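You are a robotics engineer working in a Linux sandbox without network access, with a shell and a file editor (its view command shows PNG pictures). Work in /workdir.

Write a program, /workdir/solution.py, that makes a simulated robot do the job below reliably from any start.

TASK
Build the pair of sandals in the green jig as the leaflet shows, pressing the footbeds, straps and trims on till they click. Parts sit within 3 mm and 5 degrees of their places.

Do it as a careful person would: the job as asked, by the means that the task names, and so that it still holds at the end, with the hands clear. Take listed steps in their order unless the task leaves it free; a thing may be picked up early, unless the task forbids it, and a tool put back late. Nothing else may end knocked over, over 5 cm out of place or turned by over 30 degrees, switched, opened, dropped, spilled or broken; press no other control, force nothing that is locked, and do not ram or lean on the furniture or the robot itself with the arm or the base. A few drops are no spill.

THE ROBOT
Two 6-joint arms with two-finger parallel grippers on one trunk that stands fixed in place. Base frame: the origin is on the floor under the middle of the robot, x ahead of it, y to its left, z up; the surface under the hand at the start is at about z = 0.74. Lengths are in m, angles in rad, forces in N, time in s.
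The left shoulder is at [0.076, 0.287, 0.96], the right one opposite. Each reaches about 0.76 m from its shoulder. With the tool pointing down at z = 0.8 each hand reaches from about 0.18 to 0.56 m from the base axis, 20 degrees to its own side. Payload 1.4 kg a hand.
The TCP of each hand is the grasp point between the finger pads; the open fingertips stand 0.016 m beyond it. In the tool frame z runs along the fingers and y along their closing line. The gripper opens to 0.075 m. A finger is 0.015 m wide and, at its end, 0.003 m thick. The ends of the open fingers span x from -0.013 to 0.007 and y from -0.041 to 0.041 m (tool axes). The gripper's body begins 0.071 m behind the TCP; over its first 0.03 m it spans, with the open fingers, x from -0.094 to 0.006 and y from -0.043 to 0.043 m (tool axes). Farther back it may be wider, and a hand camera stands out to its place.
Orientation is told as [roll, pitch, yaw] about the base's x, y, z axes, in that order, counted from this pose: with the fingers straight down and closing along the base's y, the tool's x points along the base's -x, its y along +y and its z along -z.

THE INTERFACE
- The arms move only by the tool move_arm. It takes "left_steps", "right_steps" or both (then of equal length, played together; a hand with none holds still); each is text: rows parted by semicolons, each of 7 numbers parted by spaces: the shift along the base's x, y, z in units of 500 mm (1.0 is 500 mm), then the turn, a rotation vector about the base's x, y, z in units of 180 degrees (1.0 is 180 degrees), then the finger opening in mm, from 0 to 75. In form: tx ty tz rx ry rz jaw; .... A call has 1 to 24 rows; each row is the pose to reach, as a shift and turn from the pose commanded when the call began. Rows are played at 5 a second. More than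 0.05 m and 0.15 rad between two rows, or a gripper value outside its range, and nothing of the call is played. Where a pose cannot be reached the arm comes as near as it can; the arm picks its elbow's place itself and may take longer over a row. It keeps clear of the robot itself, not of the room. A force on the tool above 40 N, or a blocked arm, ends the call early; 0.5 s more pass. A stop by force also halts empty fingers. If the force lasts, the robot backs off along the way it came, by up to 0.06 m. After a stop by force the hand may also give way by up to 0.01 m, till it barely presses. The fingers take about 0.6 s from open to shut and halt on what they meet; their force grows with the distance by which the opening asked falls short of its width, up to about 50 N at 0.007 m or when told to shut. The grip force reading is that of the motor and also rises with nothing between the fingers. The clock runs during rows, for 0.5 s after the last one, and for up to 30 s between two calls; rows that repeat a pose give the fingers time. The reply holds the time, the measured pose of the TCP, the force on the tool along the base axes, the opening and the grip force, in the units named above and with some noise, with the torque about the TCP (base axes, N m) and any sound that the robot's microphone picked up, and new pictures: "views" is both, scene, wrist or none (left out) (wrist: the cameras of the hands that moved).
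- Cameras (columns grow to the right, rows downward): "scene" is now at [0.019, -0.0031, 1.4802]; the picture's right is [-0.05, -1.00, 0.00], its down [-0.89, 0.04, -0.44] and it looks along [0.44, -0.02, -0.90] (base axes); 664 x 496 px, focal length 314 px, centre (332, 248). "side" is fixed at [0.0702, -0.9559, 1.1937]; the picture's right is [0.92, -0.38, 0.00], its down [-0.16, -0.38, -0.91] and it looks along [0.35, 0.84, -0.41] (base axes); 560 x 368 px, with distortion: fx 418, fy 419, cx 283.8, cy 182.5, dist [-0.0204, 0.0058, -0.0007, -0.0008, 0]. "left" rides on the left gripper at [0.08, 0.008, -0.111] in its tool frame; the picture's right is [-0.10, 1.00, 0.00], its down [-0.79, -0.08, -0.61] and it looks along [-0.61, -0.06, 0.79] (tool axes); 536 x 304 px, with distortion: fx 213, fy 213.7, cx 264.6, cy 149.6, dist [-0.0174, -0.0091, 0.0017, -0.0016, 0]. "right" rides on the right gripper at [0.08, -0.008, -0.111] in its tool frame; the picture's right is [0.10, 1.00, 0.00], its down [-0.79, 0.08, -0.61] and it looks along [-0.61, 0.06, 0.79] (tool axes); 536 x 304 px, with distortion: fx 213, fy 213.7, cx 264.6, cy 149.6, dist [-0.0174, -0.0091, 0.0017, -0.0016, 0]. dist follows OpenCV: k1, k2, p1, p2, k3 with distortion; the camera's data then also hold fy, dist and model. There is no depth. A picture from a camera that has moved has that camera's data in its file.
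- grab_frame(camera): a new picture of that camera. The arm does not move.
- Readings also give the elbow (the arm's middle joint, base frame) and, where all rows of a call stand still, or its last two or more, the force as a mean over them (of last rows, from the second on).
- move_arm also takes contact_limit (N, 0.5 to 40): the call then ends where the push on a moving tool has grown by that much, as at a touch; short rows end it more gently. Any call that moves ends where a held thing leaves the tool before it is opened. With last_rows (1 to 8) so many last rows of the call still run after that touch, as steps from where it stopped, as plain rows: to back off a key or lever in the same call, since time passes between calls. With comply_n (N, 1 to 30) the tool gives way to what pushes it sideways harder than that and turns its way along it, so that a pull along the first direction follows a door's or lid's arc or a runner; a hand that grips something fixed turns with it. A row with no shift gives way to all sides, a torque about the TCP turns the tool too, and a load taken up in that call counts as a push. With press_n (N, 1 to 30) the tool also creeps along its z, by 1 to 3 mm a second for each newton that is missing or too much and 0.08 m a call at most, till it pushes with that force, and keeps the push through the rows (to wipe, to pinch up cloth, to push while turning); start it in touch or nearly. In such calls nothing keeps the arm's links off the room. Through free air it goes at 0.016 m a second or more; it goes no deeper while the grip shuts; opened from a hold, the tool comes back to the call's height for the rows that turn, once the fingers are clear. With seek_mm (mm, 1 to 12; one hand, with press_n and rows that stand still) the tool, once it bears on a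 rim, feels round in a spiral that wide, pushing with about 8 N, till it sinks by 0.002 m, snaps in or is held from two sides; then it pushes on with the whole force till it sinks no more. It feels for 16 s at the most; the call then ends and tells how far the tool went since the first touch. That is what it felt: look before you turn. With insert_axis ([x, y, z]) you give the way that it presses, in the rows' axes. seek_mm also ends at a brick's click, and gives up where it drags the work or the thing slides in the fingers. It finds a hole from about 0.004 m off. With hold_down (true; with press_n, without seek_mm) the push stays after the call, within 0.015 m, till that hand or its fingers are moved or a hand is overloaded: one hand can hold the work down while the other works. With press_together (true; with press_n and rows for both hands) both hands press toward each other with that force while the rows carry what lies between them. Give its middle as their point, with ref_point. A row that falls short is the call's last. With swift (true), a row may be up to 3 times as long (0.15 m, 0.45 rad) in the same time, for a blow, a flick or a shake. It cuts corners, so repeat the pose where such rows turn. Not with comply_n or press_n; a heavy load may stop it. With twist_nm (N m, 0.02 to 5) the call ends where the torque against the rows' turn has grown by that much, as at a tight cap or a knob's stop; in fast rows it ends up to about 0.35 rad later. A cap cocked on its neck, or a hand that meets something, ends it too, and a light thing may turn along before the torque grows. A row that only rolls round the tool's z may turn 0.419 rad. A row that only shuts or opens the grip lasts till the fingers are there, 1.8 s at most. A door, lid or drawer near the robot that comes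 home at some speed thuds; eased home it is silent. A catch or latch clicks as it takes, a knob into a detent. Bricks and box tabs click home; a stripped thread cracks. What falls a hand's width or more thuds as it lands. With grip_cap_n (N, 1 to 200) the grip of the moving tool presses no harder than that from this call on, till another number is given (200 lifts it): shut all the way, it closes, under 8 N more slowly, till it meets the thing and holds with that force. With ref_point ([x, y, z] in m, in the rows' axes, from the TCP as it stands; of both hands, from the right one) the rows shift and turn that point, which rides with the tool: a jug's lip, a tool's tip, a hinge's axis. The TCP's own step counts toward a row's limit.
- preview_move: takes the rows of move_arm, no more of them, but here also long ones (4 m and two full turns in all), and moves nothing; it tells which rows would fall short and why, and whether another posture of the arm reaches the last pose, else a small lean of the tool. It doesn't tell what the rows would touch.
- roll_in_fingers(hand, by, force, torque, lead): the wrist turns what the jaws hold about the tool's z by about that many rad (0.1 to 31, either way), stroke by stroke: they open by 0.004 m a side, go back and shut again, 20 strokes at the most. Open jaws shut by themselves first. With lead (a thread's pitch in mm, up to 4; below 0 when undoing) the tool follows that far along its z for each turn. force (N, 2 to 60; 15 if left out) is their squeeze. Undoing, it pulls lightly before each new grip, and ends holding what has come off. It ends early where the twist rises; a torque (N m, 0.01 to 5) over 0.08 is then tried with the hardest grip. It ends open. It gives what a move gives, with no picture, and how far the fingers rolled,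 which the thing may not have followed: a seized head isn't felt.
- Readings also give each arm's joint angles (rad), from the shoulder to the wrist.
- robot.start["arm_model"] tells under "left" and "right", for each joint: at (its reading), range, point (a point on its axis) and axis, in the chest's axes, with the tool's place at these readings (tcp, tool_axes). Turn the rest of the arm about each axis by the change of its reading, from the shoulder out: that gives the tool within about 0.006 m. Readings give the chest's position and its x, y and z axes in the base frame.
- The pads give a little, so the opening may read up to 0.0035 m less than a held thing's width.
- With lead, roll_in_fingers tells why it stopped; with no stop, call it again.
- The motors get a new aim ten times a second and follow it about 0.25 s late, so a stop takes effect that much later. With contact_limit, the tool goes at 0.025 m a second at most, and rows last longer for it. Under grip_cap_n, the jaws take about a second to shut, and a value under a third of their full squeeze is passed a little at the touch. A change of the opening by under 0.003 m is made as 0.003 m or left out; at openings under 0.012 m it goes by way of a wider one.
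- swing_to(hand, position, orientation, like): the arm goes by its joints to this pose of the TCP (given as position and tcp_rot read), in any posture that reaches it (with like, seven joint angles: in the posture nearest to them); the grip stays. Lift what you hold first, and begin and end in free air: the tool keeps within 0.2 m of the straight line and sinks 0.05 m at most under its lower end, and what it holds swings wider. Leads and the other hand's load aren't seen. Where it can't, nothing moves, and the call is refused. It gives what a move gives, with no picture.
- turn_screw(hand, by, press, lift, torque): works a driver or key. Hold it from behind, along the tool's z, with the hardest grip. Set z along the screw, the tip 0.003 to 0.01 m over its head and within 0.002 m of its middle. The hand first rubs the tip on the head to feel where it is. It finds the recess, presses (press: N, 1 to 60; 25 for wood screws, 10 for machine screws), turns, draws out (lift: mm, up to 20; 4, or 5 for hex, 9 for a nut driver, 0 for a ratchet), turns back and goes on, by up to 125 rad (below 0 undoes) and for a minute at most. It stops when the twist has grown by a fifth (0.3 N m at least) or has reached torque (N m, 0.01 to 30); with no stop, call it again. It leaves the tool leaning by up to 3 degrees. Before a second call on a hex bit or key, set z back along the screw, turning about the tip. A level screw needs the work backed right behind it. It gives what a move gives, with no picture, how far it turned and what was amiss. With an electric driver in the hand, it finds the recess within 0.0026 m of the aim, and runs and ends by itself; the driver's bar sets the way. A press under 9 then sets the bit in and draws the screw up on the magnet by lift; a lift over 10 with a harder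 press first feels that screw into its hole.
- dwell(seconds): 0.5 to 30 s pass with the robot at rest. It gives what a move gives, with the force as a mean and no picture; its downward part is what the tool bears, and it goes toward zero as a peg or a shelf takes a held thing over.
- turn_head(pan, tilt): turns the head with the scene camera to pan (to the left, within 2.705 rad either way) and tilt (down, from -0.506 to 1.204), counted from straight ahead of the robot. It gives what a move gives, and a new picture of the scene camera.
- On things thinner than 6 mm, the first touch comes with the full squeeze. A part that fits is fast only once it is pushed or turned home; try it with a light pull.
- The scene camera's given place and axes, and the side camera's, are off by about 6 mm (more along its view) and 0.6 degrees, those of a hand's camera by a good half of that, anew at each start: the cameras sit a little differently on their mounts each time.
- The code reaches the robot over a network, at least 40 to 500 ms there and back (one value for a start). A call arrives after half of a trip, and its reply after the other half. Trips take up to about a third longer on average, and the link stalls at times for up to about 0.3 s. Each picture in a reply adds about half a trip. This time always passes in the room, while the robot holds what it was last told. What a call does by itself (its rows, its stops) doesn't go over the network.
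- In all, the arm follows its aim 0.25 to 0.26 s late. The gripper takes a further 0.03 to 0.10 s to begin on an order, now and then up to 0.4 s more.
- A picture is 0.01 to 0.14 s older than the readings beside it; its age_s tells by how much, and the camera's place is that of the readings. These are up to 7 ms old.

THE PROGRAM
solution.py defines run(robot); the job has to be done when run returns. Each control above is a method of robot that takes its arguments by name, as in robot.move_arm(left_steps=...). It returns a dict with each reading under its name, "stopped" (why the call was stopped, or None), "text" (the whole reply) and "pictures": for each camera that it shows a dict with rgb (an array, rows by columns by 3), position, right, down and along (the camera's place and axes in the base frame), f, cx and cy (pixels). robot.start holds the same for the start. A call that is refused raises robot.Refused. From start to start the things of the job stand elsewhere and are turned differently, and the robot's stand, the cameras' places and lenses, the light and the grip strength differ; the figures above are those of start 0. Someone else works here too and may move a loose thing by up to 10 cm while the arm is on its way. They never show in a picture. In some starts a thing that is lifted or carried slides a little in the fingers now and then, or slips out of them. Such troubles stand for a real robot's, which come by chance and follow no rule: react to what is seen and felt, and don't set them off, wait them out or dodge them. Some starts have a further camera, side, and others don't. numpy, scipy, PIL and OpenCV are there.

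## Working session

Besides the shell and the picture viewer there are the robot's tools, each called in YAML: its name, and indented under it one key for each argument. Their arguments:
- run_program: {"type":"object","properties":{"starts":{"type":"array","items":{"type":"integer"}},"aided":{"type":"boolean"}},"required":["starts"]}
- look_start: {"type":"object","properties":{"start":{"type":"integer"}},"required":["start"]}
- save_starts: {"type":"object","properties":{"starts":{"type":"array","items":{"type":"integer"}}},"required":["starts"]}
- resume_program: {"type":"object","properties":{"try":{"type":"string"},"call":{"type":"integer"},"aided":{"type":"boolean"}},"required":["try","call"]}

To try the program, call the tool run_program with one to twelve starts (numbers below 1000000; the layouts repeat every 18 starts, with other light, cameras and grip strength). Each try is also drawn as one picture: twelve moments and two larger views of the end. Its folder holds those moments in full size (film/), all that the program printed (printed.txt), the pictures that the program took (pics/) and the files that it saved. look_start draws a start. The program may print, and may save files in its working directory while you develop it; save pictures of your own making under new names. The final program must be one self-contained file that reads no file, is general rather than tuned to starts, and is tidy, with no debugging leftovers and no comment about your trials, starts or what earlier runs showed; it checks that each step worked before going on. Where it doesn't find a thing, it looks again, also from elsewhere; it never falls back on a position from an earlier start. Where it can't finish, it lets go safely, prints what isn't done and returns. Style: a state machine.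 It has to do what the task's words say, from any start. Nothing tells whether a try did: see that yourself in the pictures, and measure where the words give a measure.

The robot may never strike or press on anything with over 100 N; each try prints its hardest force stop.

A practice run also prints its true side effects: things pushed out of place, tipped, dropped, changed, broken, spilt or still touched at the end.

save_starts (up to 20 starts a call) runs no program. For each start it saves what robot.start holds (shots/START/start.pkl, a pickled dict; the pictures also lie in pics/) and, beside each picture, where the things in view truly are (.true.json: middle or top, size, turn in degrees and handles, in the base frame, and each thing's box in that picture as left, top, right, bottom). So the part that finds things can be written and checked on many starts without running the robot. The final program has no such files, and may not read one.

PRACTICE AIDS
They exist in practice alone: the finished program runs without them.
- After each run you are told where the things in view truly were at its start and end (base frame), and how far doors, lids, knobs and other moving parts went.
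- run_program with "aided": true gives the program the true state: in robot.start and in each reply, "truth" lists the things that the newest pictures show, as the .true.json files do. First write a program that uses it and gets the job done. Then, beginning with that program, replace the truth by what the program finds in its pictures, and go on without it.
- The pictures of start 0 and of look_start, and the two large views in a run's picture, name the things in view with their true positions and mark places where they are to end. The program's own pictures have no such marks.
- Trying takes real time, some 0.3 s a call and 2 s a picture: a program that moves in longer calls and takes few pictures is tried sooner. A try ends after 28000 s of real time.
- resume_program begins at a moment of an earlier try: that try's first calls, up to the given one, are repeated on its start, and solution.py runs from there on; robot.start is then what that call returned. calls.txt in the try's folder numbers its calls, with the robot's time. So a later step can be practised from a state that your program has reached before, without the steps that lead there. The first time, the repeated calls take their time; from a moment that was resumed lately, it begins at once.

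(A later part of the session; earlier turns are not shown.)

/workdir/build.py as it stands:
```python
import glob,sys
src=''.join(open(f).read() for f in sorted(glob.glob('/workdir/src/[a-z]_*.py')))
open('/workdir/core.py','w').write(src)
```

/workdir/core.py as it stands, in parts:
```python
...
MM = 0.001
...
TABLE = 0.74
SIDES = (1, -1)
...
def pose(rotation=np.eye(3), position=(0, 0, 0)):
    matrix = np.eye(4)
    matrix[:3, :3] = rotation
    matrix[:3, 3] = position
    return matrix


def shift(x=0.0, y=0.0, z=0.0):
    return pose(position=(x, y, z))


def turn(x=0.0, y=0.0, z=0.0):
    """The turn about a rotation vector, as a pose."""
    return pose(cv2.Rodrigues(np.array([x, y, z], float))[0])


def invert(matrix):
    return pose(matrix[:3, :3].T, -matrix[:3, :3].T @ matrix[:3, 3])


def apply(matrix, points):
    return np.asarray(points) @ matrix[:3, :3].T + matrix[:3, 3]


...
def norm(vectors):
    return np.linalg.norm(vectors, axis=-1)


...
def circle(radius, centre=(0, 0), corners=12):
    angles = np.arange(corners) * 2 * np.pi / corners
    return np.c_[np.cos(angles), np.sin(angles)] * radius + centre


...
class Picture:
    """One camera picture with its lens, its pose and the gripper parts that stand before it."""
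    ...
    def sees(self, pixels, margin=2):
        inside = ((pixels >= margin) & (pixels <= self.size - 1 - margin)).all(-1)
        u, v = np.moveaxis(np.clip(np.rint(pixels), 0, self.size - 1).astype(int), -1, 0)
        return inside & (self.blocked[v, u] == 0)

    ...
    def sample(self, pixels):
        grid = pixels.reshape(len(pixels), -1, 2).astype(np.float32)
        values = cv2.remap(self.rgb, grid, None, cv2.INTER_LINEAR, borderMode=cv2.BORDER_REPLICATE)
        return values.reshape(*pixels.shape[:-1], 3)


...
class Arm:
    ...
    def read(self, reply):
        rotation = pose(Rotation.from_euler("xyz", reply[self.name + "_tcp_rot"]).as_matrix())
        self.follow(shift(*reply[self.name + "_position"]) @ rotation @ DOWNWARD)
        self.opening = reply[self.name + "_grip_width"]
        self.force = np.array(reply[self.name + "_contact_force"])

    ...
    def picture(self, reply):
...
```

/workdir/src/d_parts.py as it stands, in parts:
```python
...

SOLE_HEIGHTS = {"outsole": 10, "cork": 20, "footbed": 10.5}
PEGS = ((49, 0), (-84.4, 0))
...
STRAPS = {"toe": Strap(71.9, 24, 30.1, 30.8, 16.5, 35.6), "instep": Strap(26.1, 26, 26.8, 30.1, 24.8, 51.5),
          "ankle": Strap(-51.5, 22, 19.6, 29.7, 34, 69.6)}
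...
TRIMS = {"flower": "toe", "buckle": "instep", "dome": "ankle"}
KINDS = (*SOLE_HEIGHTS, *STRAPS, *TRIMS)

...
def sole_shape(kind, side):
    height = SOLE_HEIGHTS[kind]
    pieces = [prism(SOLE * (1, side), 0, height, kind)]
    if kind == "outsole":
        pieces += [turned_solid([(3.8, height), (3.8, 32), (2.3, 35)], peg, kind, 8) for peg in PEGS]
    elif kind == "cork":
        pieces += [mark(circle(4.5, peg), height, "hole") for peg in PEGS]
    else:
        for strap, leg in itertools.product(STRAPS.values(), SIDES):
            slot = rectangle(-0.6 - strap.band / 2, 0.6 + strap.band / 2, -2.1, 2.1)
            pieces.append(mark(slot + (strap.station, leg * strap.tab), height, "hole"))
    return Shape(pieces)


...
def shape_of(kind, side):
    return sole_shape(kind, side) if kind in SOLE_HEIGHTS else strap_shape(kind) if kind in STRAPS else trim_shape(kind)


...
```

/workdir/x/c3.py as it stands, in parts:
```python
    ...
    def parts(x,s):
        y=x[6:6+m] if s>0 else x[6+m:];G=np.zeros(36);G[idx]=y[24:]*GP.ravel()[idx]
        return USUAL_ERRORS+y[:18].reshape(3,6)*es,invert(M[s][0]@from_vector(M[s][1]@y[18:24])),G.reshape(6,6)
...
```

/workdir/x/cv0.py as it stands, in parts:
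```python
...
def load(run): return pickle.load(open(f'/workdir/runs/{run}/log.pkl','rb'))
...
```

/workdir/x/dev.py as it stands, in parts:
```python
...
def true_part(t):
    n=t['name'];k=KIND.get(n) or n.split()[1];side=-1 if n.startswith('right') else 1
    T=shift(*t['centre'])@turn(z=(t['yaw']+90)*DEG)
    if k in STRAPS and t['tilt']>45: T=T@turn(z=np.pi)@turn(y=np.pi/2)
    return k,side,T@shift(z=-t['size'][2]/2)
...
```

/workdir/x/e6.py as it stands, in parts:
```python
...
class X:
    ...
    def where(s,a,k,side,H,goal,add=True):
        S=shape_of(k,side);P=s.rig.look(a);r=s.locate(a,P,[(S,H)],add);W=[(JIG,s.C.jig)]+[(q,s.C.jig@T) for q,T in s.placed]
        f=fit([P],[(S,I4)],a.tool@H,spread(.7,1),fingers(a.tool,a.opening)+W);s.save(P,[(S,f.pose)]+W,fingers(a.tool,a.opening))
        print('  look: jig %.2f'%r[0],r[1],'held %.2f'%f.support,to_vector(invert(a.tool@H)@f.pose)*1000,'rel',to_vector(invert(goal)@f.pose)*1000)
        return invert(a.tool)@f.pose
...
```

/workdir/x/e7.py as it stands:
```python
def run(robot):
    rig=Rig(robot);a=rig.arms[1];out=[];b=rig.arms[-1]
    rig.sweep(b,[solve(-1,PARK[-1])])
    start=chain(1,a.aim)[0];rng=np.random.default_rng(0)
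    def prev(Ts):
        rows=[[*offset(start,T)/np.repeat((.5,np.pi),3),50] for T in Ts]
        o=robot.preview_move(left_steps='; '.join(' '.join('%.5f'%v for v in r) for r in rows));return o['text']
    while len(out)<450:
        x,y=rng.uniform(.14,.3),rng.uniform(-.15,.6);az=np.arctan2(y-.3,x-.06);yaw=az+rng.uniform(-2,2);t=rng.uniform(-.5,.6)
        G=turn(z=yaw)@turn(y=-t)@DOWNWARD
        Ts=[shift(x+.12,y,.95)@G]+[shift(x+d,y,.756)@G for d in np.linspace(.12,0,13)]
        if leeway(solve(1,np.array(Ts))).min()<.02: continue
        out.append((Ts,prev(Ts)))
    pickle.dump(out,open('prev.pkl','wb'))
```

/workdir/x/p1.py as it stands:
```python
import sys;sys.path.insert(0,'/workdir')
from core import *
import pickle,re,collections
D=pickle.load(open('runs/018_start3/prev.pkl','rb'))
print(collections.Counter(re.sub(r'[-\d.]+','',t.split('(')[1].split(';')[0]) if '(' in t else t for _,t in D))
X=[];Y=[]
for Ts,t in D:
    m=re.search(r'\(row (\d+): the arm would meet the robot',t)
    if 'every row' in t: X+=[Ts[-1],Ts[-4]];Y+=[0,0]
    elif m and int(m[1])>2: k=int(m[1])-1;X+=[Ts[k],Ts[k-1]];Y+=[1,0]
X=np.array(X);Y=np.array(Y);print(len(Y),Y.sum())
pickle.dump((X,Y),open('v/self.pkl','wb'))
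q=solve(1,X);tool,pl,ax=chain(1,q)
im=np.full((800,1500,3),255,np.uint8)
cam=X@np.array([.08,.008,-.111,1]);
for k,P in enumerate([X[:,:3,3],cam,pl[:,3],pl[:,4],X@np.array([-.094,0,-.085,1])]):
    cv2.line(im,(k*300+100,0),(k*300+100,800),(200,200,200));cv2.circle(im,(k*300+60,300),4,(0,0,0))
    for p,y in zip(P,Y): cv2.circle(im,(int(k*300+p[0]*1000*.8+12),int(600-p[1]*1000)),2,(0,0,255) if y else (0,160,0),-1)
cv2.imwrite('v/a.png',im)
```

View /workdir/v/a.png

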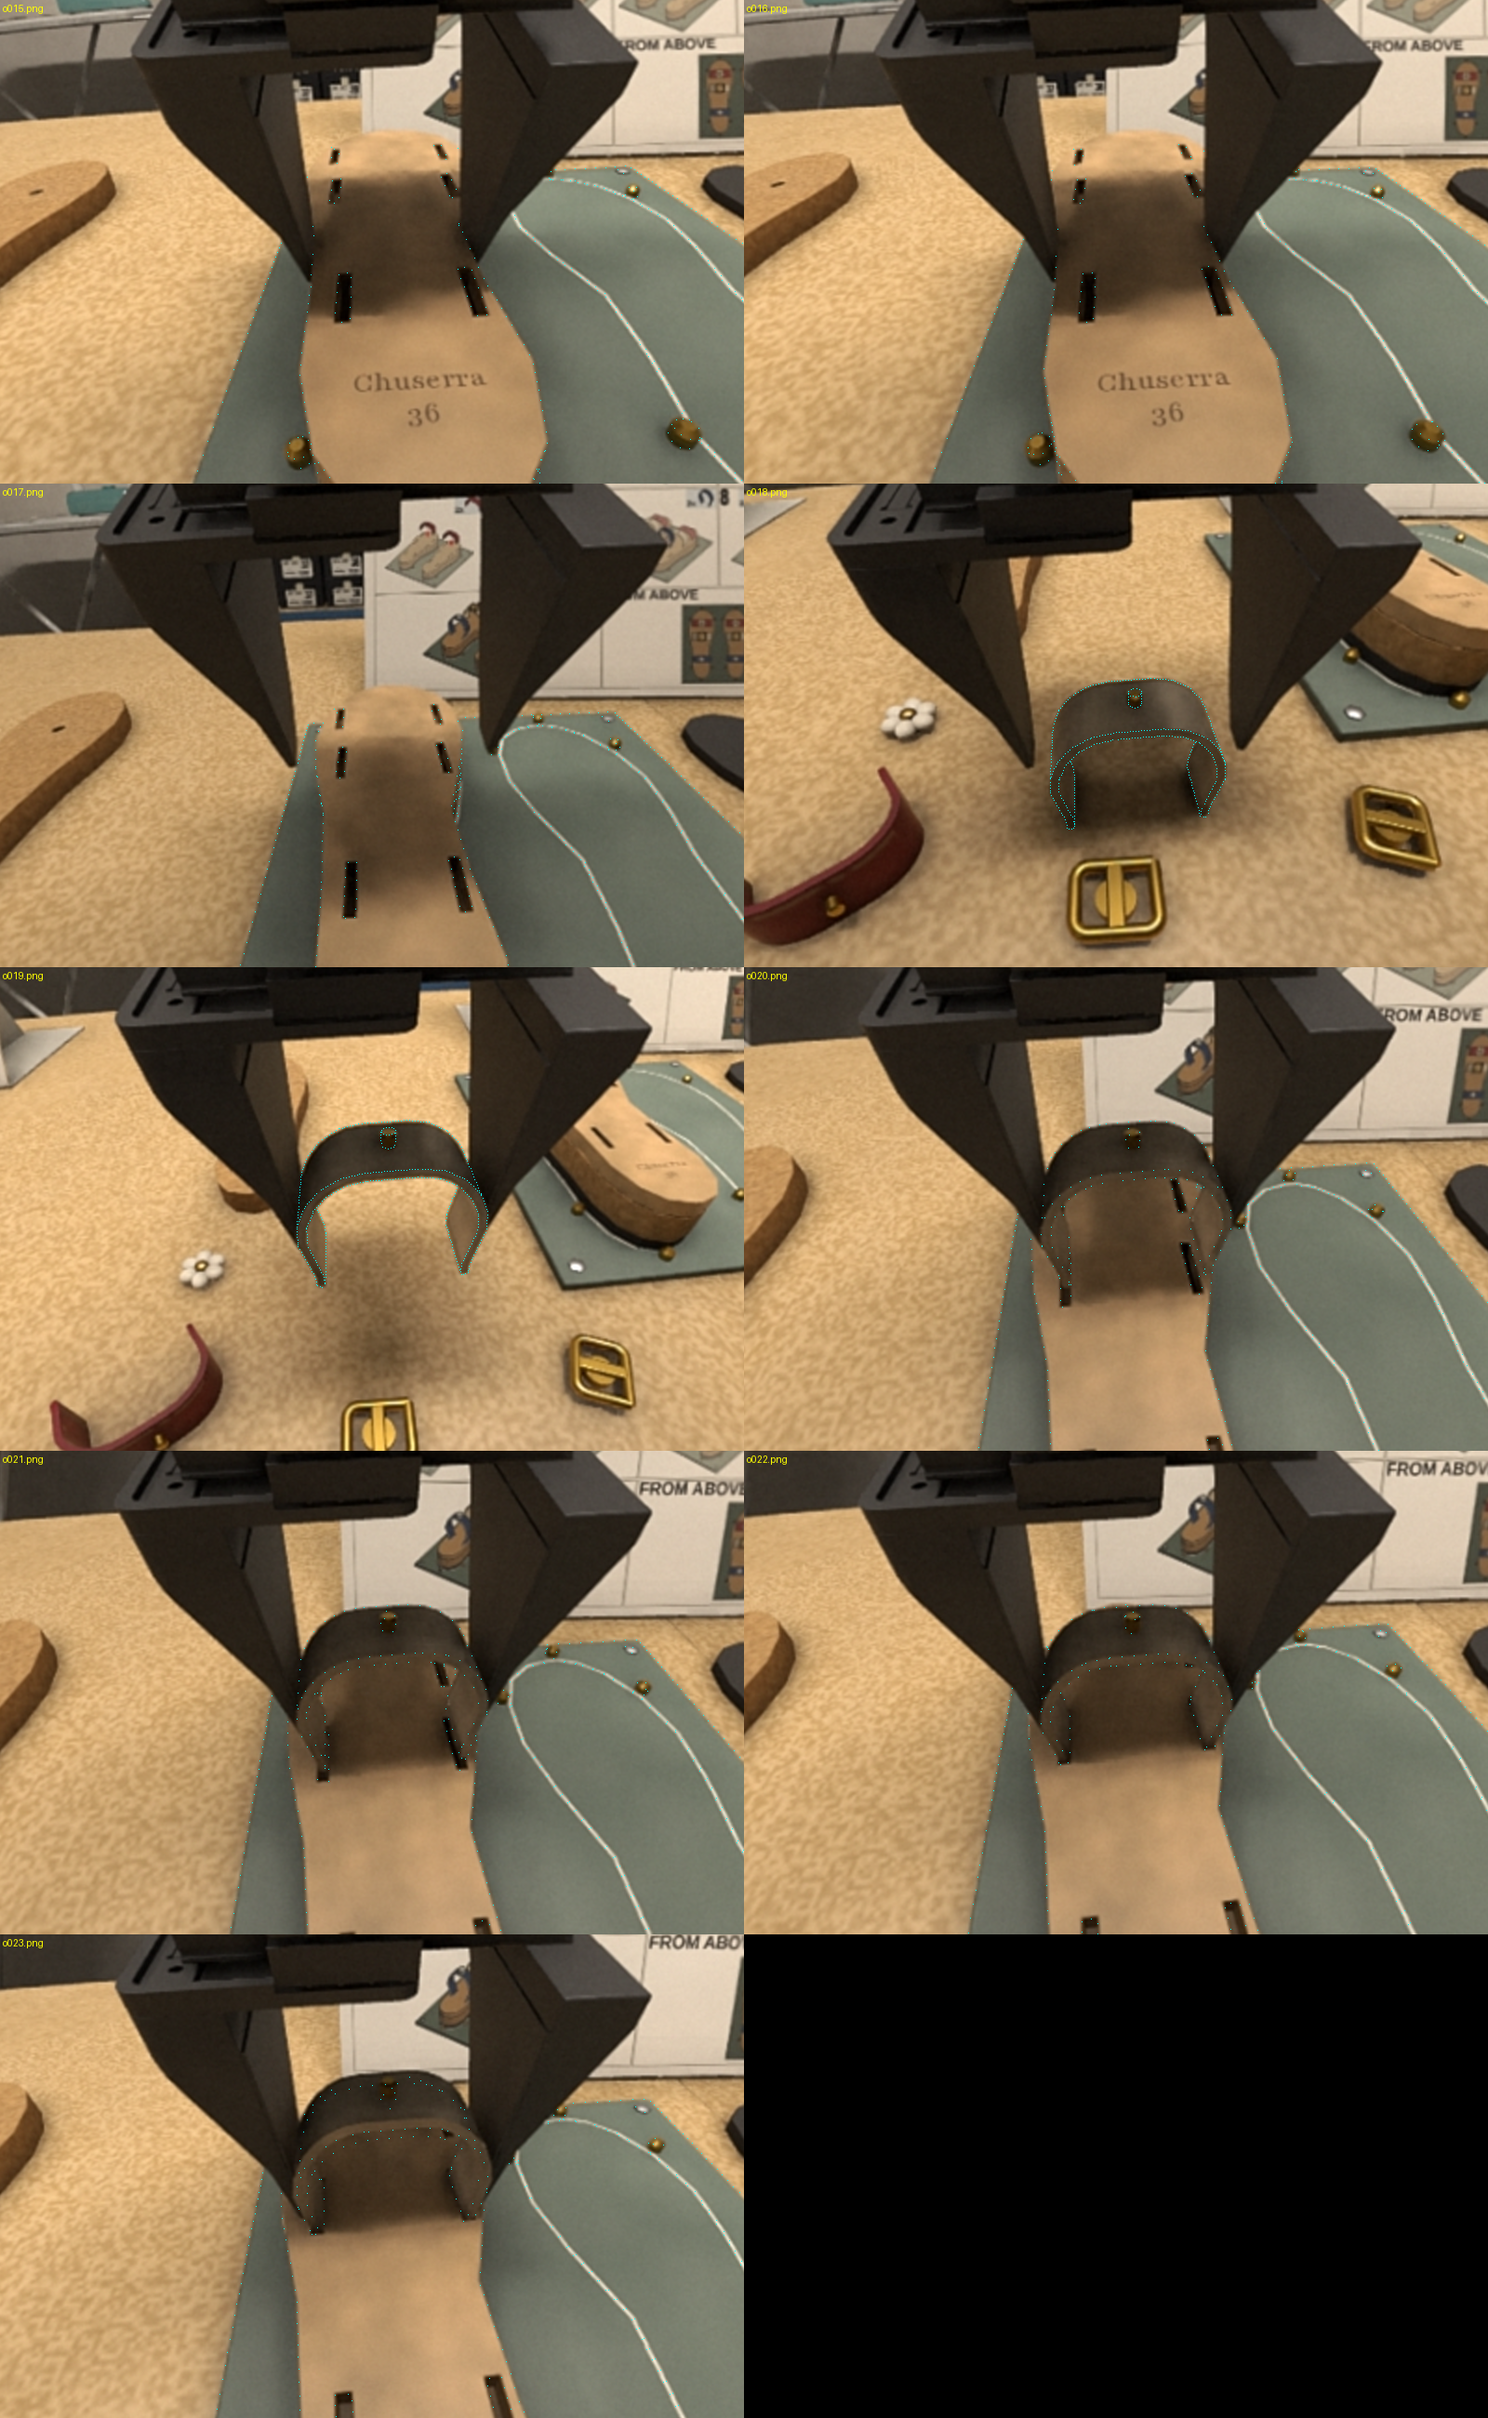

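```bash
cd /workdir; sed -i 's/solve(-1,PARK\[-1\])/solve(-1,shift(.12,-.6,1.0)@turn(z=-1.3)@DOWNWARD)/' x/e7.py; cat core.py x/dev.py x/e7.py > solution.py; sed -i 's/018_start3/019_start3/' x/p1.py
```

```text
(no output)
```

run_program:
  starts: [3]
  aided: true

```text
start 3: the program ran to its end; ended at 119 s after 451 calls; force stops 0; side effects: none; picture: runs/019_start3/film.png
truly, at the start (base frame, m): left outsole middle [0.447, 0.193, 0.757], turned -79.0 degrees; left cork platform middle [0.468, -0.3, 0.75], turned -90.0 degrees; right outsole middle [0.457, -0.181, 0.757], turned -88.0 degrees; right cork platform middle [0.52, 0.337, 0.75], turned -86.0 degrees; left footbed middle [0.567, 0.485, 0.745], turned -76.0 degrees; toe strap middle [0.269, 0.359, 0.752], turned -57.0 degrees; leather flower middle [0.353, 0.355, 0.745], turned 125.0 degrees; instep strap middle [0.295, 0.244, 0.769], turned -90.0 degrees; dress buckle middle [0.251, 0.257, 0.744], turned 88.0 degrees; ankle strap middle [0.262, 0.515, 0.751], turned -52.0 degrees; dome stud middle [0.278, 0.043, 0.746], turned -61.0 degrees; right footbed middle [0.567, -0.418, 0.745], turned -97.0 degrees; toe strap middle [0.269, -0.173, 0.752], turned -64.0 degrees; leather flower middle [0.313, -0.363, 0.745], turned 131.0 degrees; instep strap middle [0.375, -0.522, 0.753], turned 178.0 degrees; dress buckle middle [0.267, 0.148, 0.744], turned -23.0 degrees
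truly, at the end (base frame, m): left outsole middle [0.447, 0.193, 0.757], turned -79.0 degrees; left cork platform middle [0.468, -0.3, 0.75], turned -90.0 degrees; right outsole middle [0.457, -0.181, 0.757], turned -88.0 degrees; right cork platform middle [0.52, 0.337, 0.75], turned -86.0 degrees; left footbed middle [0.567, 0.485, 0.745], turned -76.0 degrees; toe strap middle [0.269, 0.359, 0.752], turned -57.0 degrees; leather flower middle [0.353, 0.355, 0.745], turned 125.0 degrees; instep strap middle [0.295, 0.244, 0.769], turned -90.0 degrees; dress buckle middle [0.251, 0.257, 0.744], turned 88.0 degrees; ankle strap middle [0.262, 0.515, 0.751], turned -52.0 degrees; dome stud middle [0.278, 0.043, 0.746], turned -61.0 degrees; right footbed middle [0.567, -0.418, 0.745], turned -97.0 degrees; toe strap middle [0.269, -0.173, 0.752], turned -64.0 degrees; leather flower middle [0.313, -0.363, 0.745], turned 131.0 degrees; instep strap middle [0.375, -0.522, 0.753], turned 178.0 degrees; dress buckle middle [0.267, 0.148, 0.744], turned -23.0 degrees
```

```bash
cd /workdir; python3 x/p1.py
```

```text
Counter({"row : the arm would meet the robot's body": 230, 'every row is in reach': 220})
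852 206
```

```bash
cd /workdir; cat > x/p2.py <<'E'
import sys;sys.path.insert(0,'/workdir')
from core import *
import pickle
from scipy.optimize import minimize
np.set_printoptions(precision=3,suppress=True)
X,Y=pickle.load(open('v/self.pkl','rb'))
def clear(p):
    xf,z0,z1=p[:3];d=[]
    for c in p[3:].reshape(-1,4):
        P=X@np.r_[c[:3],1];a=P[:,0]-xf;b=np.maximum(z0-P[:,2],P[:,2]-z1)
        d.append(np.hypot(np.maximum(a,0),np.maximum(b,0))+np.minimum(np.maximum(a,b),0)-c[3])
    return np.array(d)
def loss(p,p0): 
    d=-.003*np.log(np.exp(-clear(p)/.003).sum(0));return np.logaddexp(0,np.where(Y,d,-d)/.003).sum()+((p-p0)**2).sum()/.03**2
for p0 in ([.11,.89,.92, .08,0,-.11,.04],[.11,.89,.92, .08,0,-.11,.04, 0,0,-.11,.05],[.11,.89,.92, .08,0,-.11,.04, -.04,.05,-.1,.04,-.04,-.05,-.1,.04,-.04,0,-.17,.04]):
    p0=np.array(p0);r=minimize(loss,p0,args=(p0,),method='Powell');r=minimize(loss,r.x,args=(p0,));d=clear(r.x).min(0)
    print(r.fun,r.x,'wrong',((d<0)!=Y).sum(),'hit d pct',np.percentile(d[Y==1],[50,90,97,100]),'free',np.percentile(d[Y==0],[0,3,10]))
E
python3 x/p2.py
```

```text
471.353513095713 [ 0.258  0.851  0.835 -0.003 -0.005 -0.092  0.01 ] wrong 246 hit d pct [0.003 0.005 0.006 0.008] free [-0.002 -0.001 -0.   ]
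446.8647795705696 [ 0.254  0.866  0.85  -0.005 -0.002 -0.114  0.009 -0.007 -0.011 -0.094
  0.015] wrong 214 hit d pct [0.002 0.005 0.006 0.01 ] free [-0.001  0.     0.001]
426.9071877115895 [ 0.228  0.9    0.91   0.015  0.001 -0.158 -0.    -0.021  0.055 -0.162
 -0.006 -0.079 -0.005 -0.135 -0.001 -0.034 -0.003 -0.161  0.001] wrong 199 hit d pct [0.002 0.006 0.008 0.015] free [-0.005 -0.003  0.   ]
```

View /workdir/v/a.png

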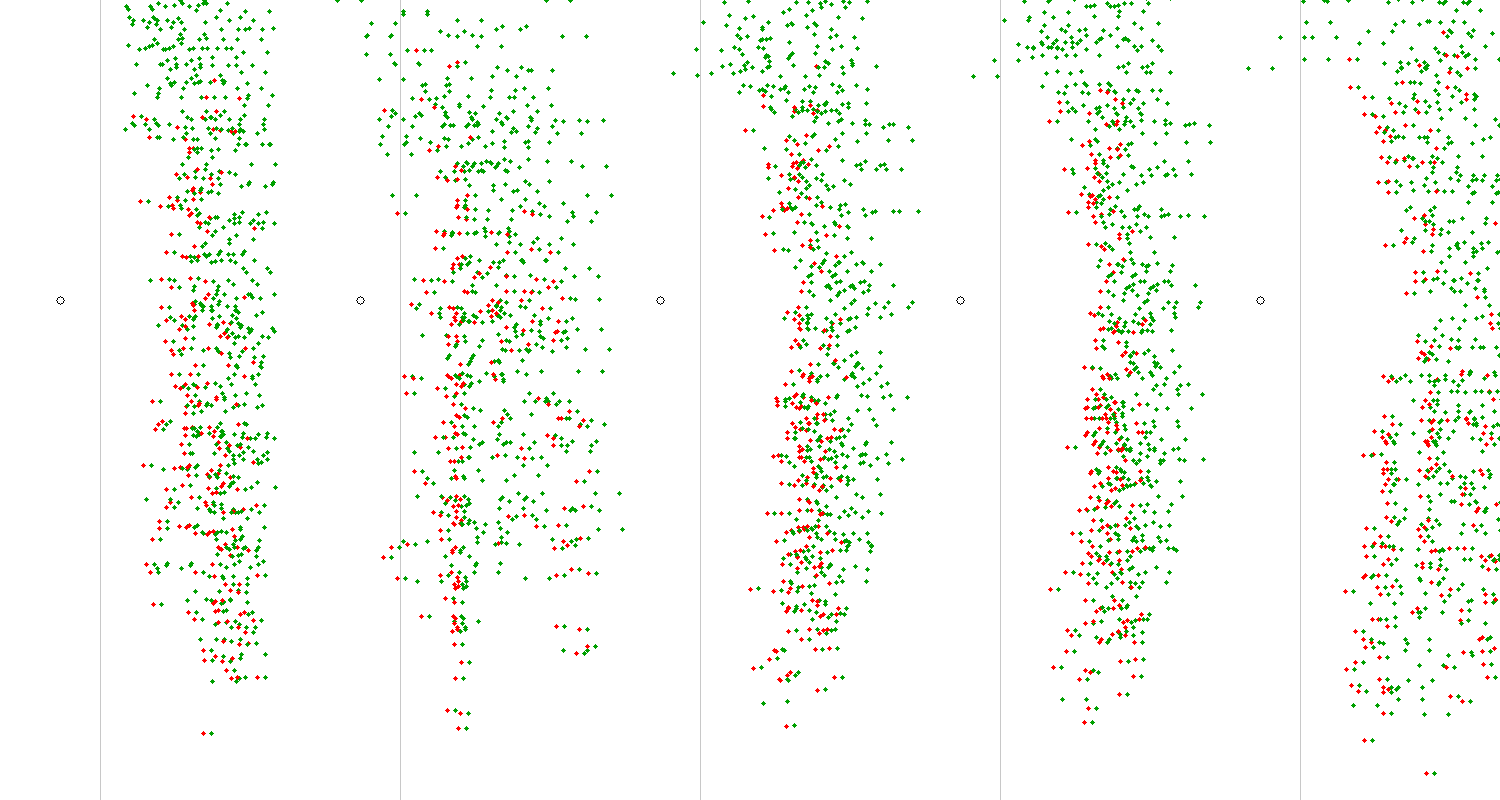

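```bash
cd /workdir; cat > x/p2.py <<'E'
import sys;sys.path.insert(0,'/workdir')
from core import *
import pickle
from scipy.optimize import minimize
np.set_printoptions(precision=3,suppress=True,linewidth=160)
X,Y=pickle.load(open('v/self.pkl','rb'))
def clear(p):
    xf,yh,z0,z1=p[:4];c=p[4:].reshape(-1,4);P=np.einsum('nij,kj->kni',X[:,:3],np.c_[c[:,:3],np.ones(len(c))])
    g=np.stack([P[...,0]-xf,abs(P[...,1])-yh,np.maximum(z0-P[...,2],P[...,2]-z1)],-1)
    return norm(np.maximum(g,0))+np.minimum(g.max(-1),0)-c[:,3:]
def loss(p,p0,w): 
    d=-.002*np.log(np.exp(-clear(p)/.002).sum(0));m=np.where(Y,d,-d)/w;return np.log1p(np.logaddexp(0,m)).sum()+((p-p0)**2).sum()/.03**2
for p0 in ([.12,.42,.89,.92, .08,0,-.11,.065, -.02,0,-.15,.08],[.12,.42,.89,.92, .08,0,-.11,.065,0,0,-.12,.07, -.06,.04,-.1,.06,-.06,-.04,-.1,.06,-.04,0,-.17,.07]):
    p=p0=np.array(p0)
    for w in (.01,.004,.002): p=minimize(loss,p,args=(p0,w)).x
    D=clear(p);d=D.min(0);print(p[:4],'\n',p[4:].reshape(-1,4),np.bincount(D.argmin(0)[Y==1]))
    print('wrong',((d<0)!=Y).sum(),'hit d pct',np.percentile(d[Y==1],[50,90,97,100]),'free',np.percentile(d[Y==0],[0,3,10]))
E
python3 x/p2.py
```

```text
[0.204 0.43  0.977 0.875] 
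 [[ 0.084 -0.006 -0.121  0.074]
 [-0.006  0.001 -0.179  0.063]] [  7 199]
wrong 162 hit d pct [0.    0.018 0.035 0.045] free [-0.009 -0.004  0.   ]
[0.153 0.421 0.821 0.86 ] 
 [[ 0.088  0.01  -0.129  0.022]
 [-0.032  0.    -0.065  0.077]
 [-0.075  0.026 -0.076  0.049]
 [-0.081 -0.043 -0.074  0.032]
 [-0.026  0.006 -0.168  0.055]] [72 83  9 40  2]
wrong 53 hit d pct [-0.004  0.     0.002  0.005] free [-0.019 -0.001  0.002]
```

```bash
cd /workdir; sed -i 's/SOLE_HEIGHTS = {"outsole": 10,/SOLE_HEIGHTS = {"outsole": 9,/; s/\[(3.8, height), (3.8, 32), (2.3, 35)\]/[(3.8, height), (3.8, 33.5), (2.8, 35)]/' src/d_parts.py
cat > src/e_zfinder.py <<'E'


# ---------------------------------------------------------------- finding parts on the bench

WHITENING = np.array([[0.3, 0.4, 0.3], [2.5, -2.5, 0], [0, 1.8, -1.8]], np.float32)


def logarithm(colours):
    return np.log(colours).astype(np.float32) @ WHITENING.T


def blur(image, width):
    return cv2.GaussianBlur(image, (0, 0), max(width, 0.1), borderType=cv2.BORDER_REPLICATE)


class Overhead:
    """A patch of a picture laid flat on the bench, with slow changes of light taken out."""

    HALO = 8 * MM

    def __init__(self, picture, centre, half, pitch):
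        self.eye, self.pitch = picture.pose[:3, 3], pitch
        steps = np.arange(-int(half / pitch), int(half / pitch) + 1) * pitch
        self.corner = np.asarray(centre) + steps[0]
        x, y = np.meshgrid(steps + centre[0], steps + centre[1])
        local = apply(invert(picture.pose), np.stack([x, y, np.full_like(x, TABLE)], -1))
        pixels = picture.pixels(local)
        self.valid = (picture.sees(pixels) & (local[..., 2] > 0.03)).astype(np.float32)
        middle = len(steps) // 2
        grain = pitch / np.sqrt(abs(np.linalg.det([pixels[middle + 1, middle] - pixels[middle, middle],
                                                   pixels[middle, middle + 1] - pixels[middle, middle]])) + 1e-6)
        self.softness = np.hypot(0.7 * grain / pitch, 0.7)
        colours = blur(logarithm(picture.sample(pixels) + 8), 0.7)
        weights = self.valid[..., None]
        slow = blur(colours * weights, self.HALO / pitch) / (blur(self.valid, self.HALO / pitch)[..., None] + 1e-6)
        self.detail = (colours - slow) * weights
        self.energy = np.dstack([(self.detail ** 2).sum(-1), self.valid])

    def template(self, shape, placement):
        """How the part would look here, the zone that tells of it, and the corner of both."""
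        points = apply(placement, shape.points)
        flat = self.eye[:2] + (points - self.eye)[:, :2] * (self.eye[2] - TABLE) / (self.eye[2] - points[:, 2:])
        margin = 0.5 * self.HALO + 2 * self.pitch
        corner = np.minimum(flat.min(0), points[:, :2].min(0)) - margin
        size = np.ceil((flat.max(0) + margin - corner) / self.pitch).astype(int)
        canvas = np.zeros((2 * size[1], 2 * size[0], 4), np.float32)
        facing = ((shape.normals @ placement[:3, :3].T) * (self.eye - points[shape.faces[:, 0]])).sum(1) > 0
        order = np.flatnonzero(facing)[np.argsort(points[shape.faces[facing], 2].mean(1))]
        triangles = np.rint((((flat - corner) / self.pitch) * 2 + 0.5) * 16).astype(np.int32)[shape.faces[order]]
        shades = np.c_[shape.shades(placement)[order] - 1, np.ones(len(order))]
        for triangle, shade in zip(triangles, shades.tolist()):
            cv2.fillConvexPoly(canvas, triangle, shade, cv2.LINE_8, 4)
        canvas = cv2.resize(canvas, tuple(size.tolist()), interpolation=cv2.INTER_AREA)
        colours = logarithm(1 + 0.92 * blur(canvas[..., :3], self.softness))
        detail = colours - cv2.GaussianBlur(colours, (0, 0), self.HALO / self.pitch, borderType=cv2.BORDER_CONSTANT)
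        zone = np.minimum(blur(canvas[..., 3], 0.25 * margin / self.pitch + 0.5) * 5, 1)
        return detail, zone, corner

    def match(self, shape, placement):
        """Slides the part over the patch: the likeness (1 at best) at each place, and the first place's shift."""
        detail, zone, corner = self.template(shape, placement)
        if np.greater(zone.shape, self.valid.shape).any():
            return np.zeros((1, 1)), np.zeros(2)
        own = (detail ** 2).sum(-1) * zone
        shared = cv2.matchTemplate(self.detail, detail * zone[..., None], cv2.TM_CCORR)
        total = cv2.matchTemplate(self.energy, np.dstack([zone, 0.6 * own]), cv2.TM_CCORR)
        return 2 * shared / (total + 0.4 * own.sum()), self.corner - corner


def stances(kind):
    """The ways in which a part rests on the bench, each with the turn after which it looks the same."""
    if kind in STRAPS:
        lying = shift(z=STRAPS[kind].band / 2 * MM) @ turn(y=np.pi / 2) @ shift(z=-STRAPS[kind].crown / 2 * MM)
        return [(lying, 2 * np.pi), (np.eye(4), np.pi)]
    return [(np.eye(4), 2 * np.pi / SYMMETRY[kind])]


@dataclass(eq=False)
class Part:
    kind: str
    side: int
    pose: np.ndarray
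    doubt: np.ndarray = None
    likeness: float = 0.0

    @property
    def shape(self):
        return shape_of(self.kind, self.side)

    @property
    def points(self):
        return apply(self.pose, self.shape.points)

    @property
    def centre(self):
        return (self.points.min(0) + self.points.max(0)) / 2


def candidates(picture, wanted, centres, reach):
    """The best places of each wanted (kind, side) within `reach` of each of the centres."""
    found = []
    for centre in centres:
        views = {}
        for kind, side in wanted:
            shape = shape_of(kind, side)
            radius = norm(shape.points - shape.points.mean(0)).max()
            pitch, half = (4 * MM, 0.15) if kind in SOLE_HEIGHTS else (2 * MM, 0.085)
            view = views[pitch] = views.get(pitch) or Overhead(picture, centre, reach + half, pitch)
            for stance, period in stances(kind):
                options = []
                count = int(np.ceil(period * radius / (3.6 * pitch)))
                for yaw in np.arange(count) * period / count:
                    placement = shift(*centre, TABLE) @ turn(z=yaw) @ stance
                    likeness, first = view.match(shape, placement)
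                    for _ in range(2):
                        best, place = cv2.minMaxLoc(likeness)[1::2]
                        options.append(Part(kind, side, shift(*first + np.array(place) * pitch) @ placement,
                                            likeness=best))
                        cv2.circle(likeness, place, int(radius / pitch), 0, -1)
                found += distinct(options, radius)[:2]
    return found


def distinct(parts, distance):
    kept = []
    for part in sorted(parts, key=lambda part: -part.likeness):
        if part.likeness > 0.25 and all(norm(part.pose[:2, 3] - other.pose[:2, 3]) > distance for other in kept):
            kept.append(part)
    return kept
E
mv src/e_zfinder.py src/f_finder.py; mv src/f_arm.py src/g_arm.py
sed -i 's/^KINDS = (\*SOLE_HEIGHTS, \*STRAPS, \*TRIMS)/&\nSYMMETRY = dict(zip(KINDS, (1, 1, 1, 2, 2, 2, 6, 2, 24)))/' src/d_parts.py
python3 build.py
cat > x/lay.py <<'E'
import sys;sys.path.insert(0,'/workdir')
from core import *
import core,json,glob,pickle,time
exec(open('/workdir/x/dev.py').read())
def layout(s):
    seen=[]
    for f in sorted(glob.glob(f'/workdir/shots/{s}/pics/*.true.json')):
        for t in json.load(open(f))['things']:
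            if not any(t['centre']==u['centre'] for u in seen): seen.append(t)
    out=[]
    for t in seen:
        try: k,sd,T=true_part(t)
        except Exception: continue
        if k in KINDS: out.append(Part(k,sd if k in SOLE_HEIGHTS else 1,T))
    return out
def start(s): return pickle.load(open(f'/workdir/shots/{s}/start.pkl','rb'))
WANT=[(k,sd) for k in KINDS for sd in (SIDES if k in SOLE_HEIGHTS else (1,))]
E
cat > x/d1.py <<'E'
from lay import *
print([len(layout(s)) for s in range(18)])
L=pickle.load(open('/workdir/runs/016_start3/log.pkl','rb'))
P=Picture([l for l in L if l['n']=='turn_head'][0]['o']['pictures']['scene'])
ims=[]
for p in layout(3):
    pitch=4*MM if p.kind in SOLE_HEIGHTS else 2*MM
    V=Overhead(P,p.centre[:2],.15 if pitch>3*MM else .075,pitch);l,first=V.match(p.shape,p.pose);b,pl=cv2.minMaxLoc(l)[1::2]
    d,z,c=V.template(p.shape,p.pose);T=np.zeros_like(V.detail);T[pl[1]:pl[1]+d.shape[0],pl[0]:pl[0]+d.shape[1]]=d*z[...,None]
    print(p.kind,'%.2f'%b,(first+np.array(pl)*pitch)*1000)
    f=lambda D:cv2.resize(np.clip(128+250*(D@np.linalg.inv(WHITENING).T),0,255).astype(np.uint8)[...,::-1],(170,170),interpolation=cv2.INTER_NEAREST)
    ims.append(np.vstack([f(V.detail),f(T)]))
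ims+=[ims[0]*0]*(18-len(ims));cv2.imwrite('/workdir/v/a.png',np.vstack([np.hstack(ims[:9]),np.hstack(ims[9:18])]))
E
cd x; python3 d1.py
```

```text
[16, 16, 16, 16, 16, 16, 16, 16, 16, 16, 16, 16, 16, 16, 16, 16, 16, 16]
outsole 0.79 [-0.5  7.7]
cork 0.79 [-6.5  8. ]
outsole 0.81 [-2.4  9.1]
cork 0.82 [-2.8  6.8]
footbed 0.71 [2.3 7.9]
toe 0.80 [0.3 6.2]
flower 0.66 [0.2 7.1]
instep 0.44 [-1.   7.6]
buckle 0.65 [-1.4  3. ]
ankle 0.84 [0.2 8.2]
dome 0.61 [-2.1  7.9]
footbed 0.69 [-3.1  9.8]
toe 0.80 [-3.5  7.5]
flower 0.64 [-4.  10.4]
instep 0.80 [-4.4 12.8]
buckle 0.45 [-5.2  7.5]
```

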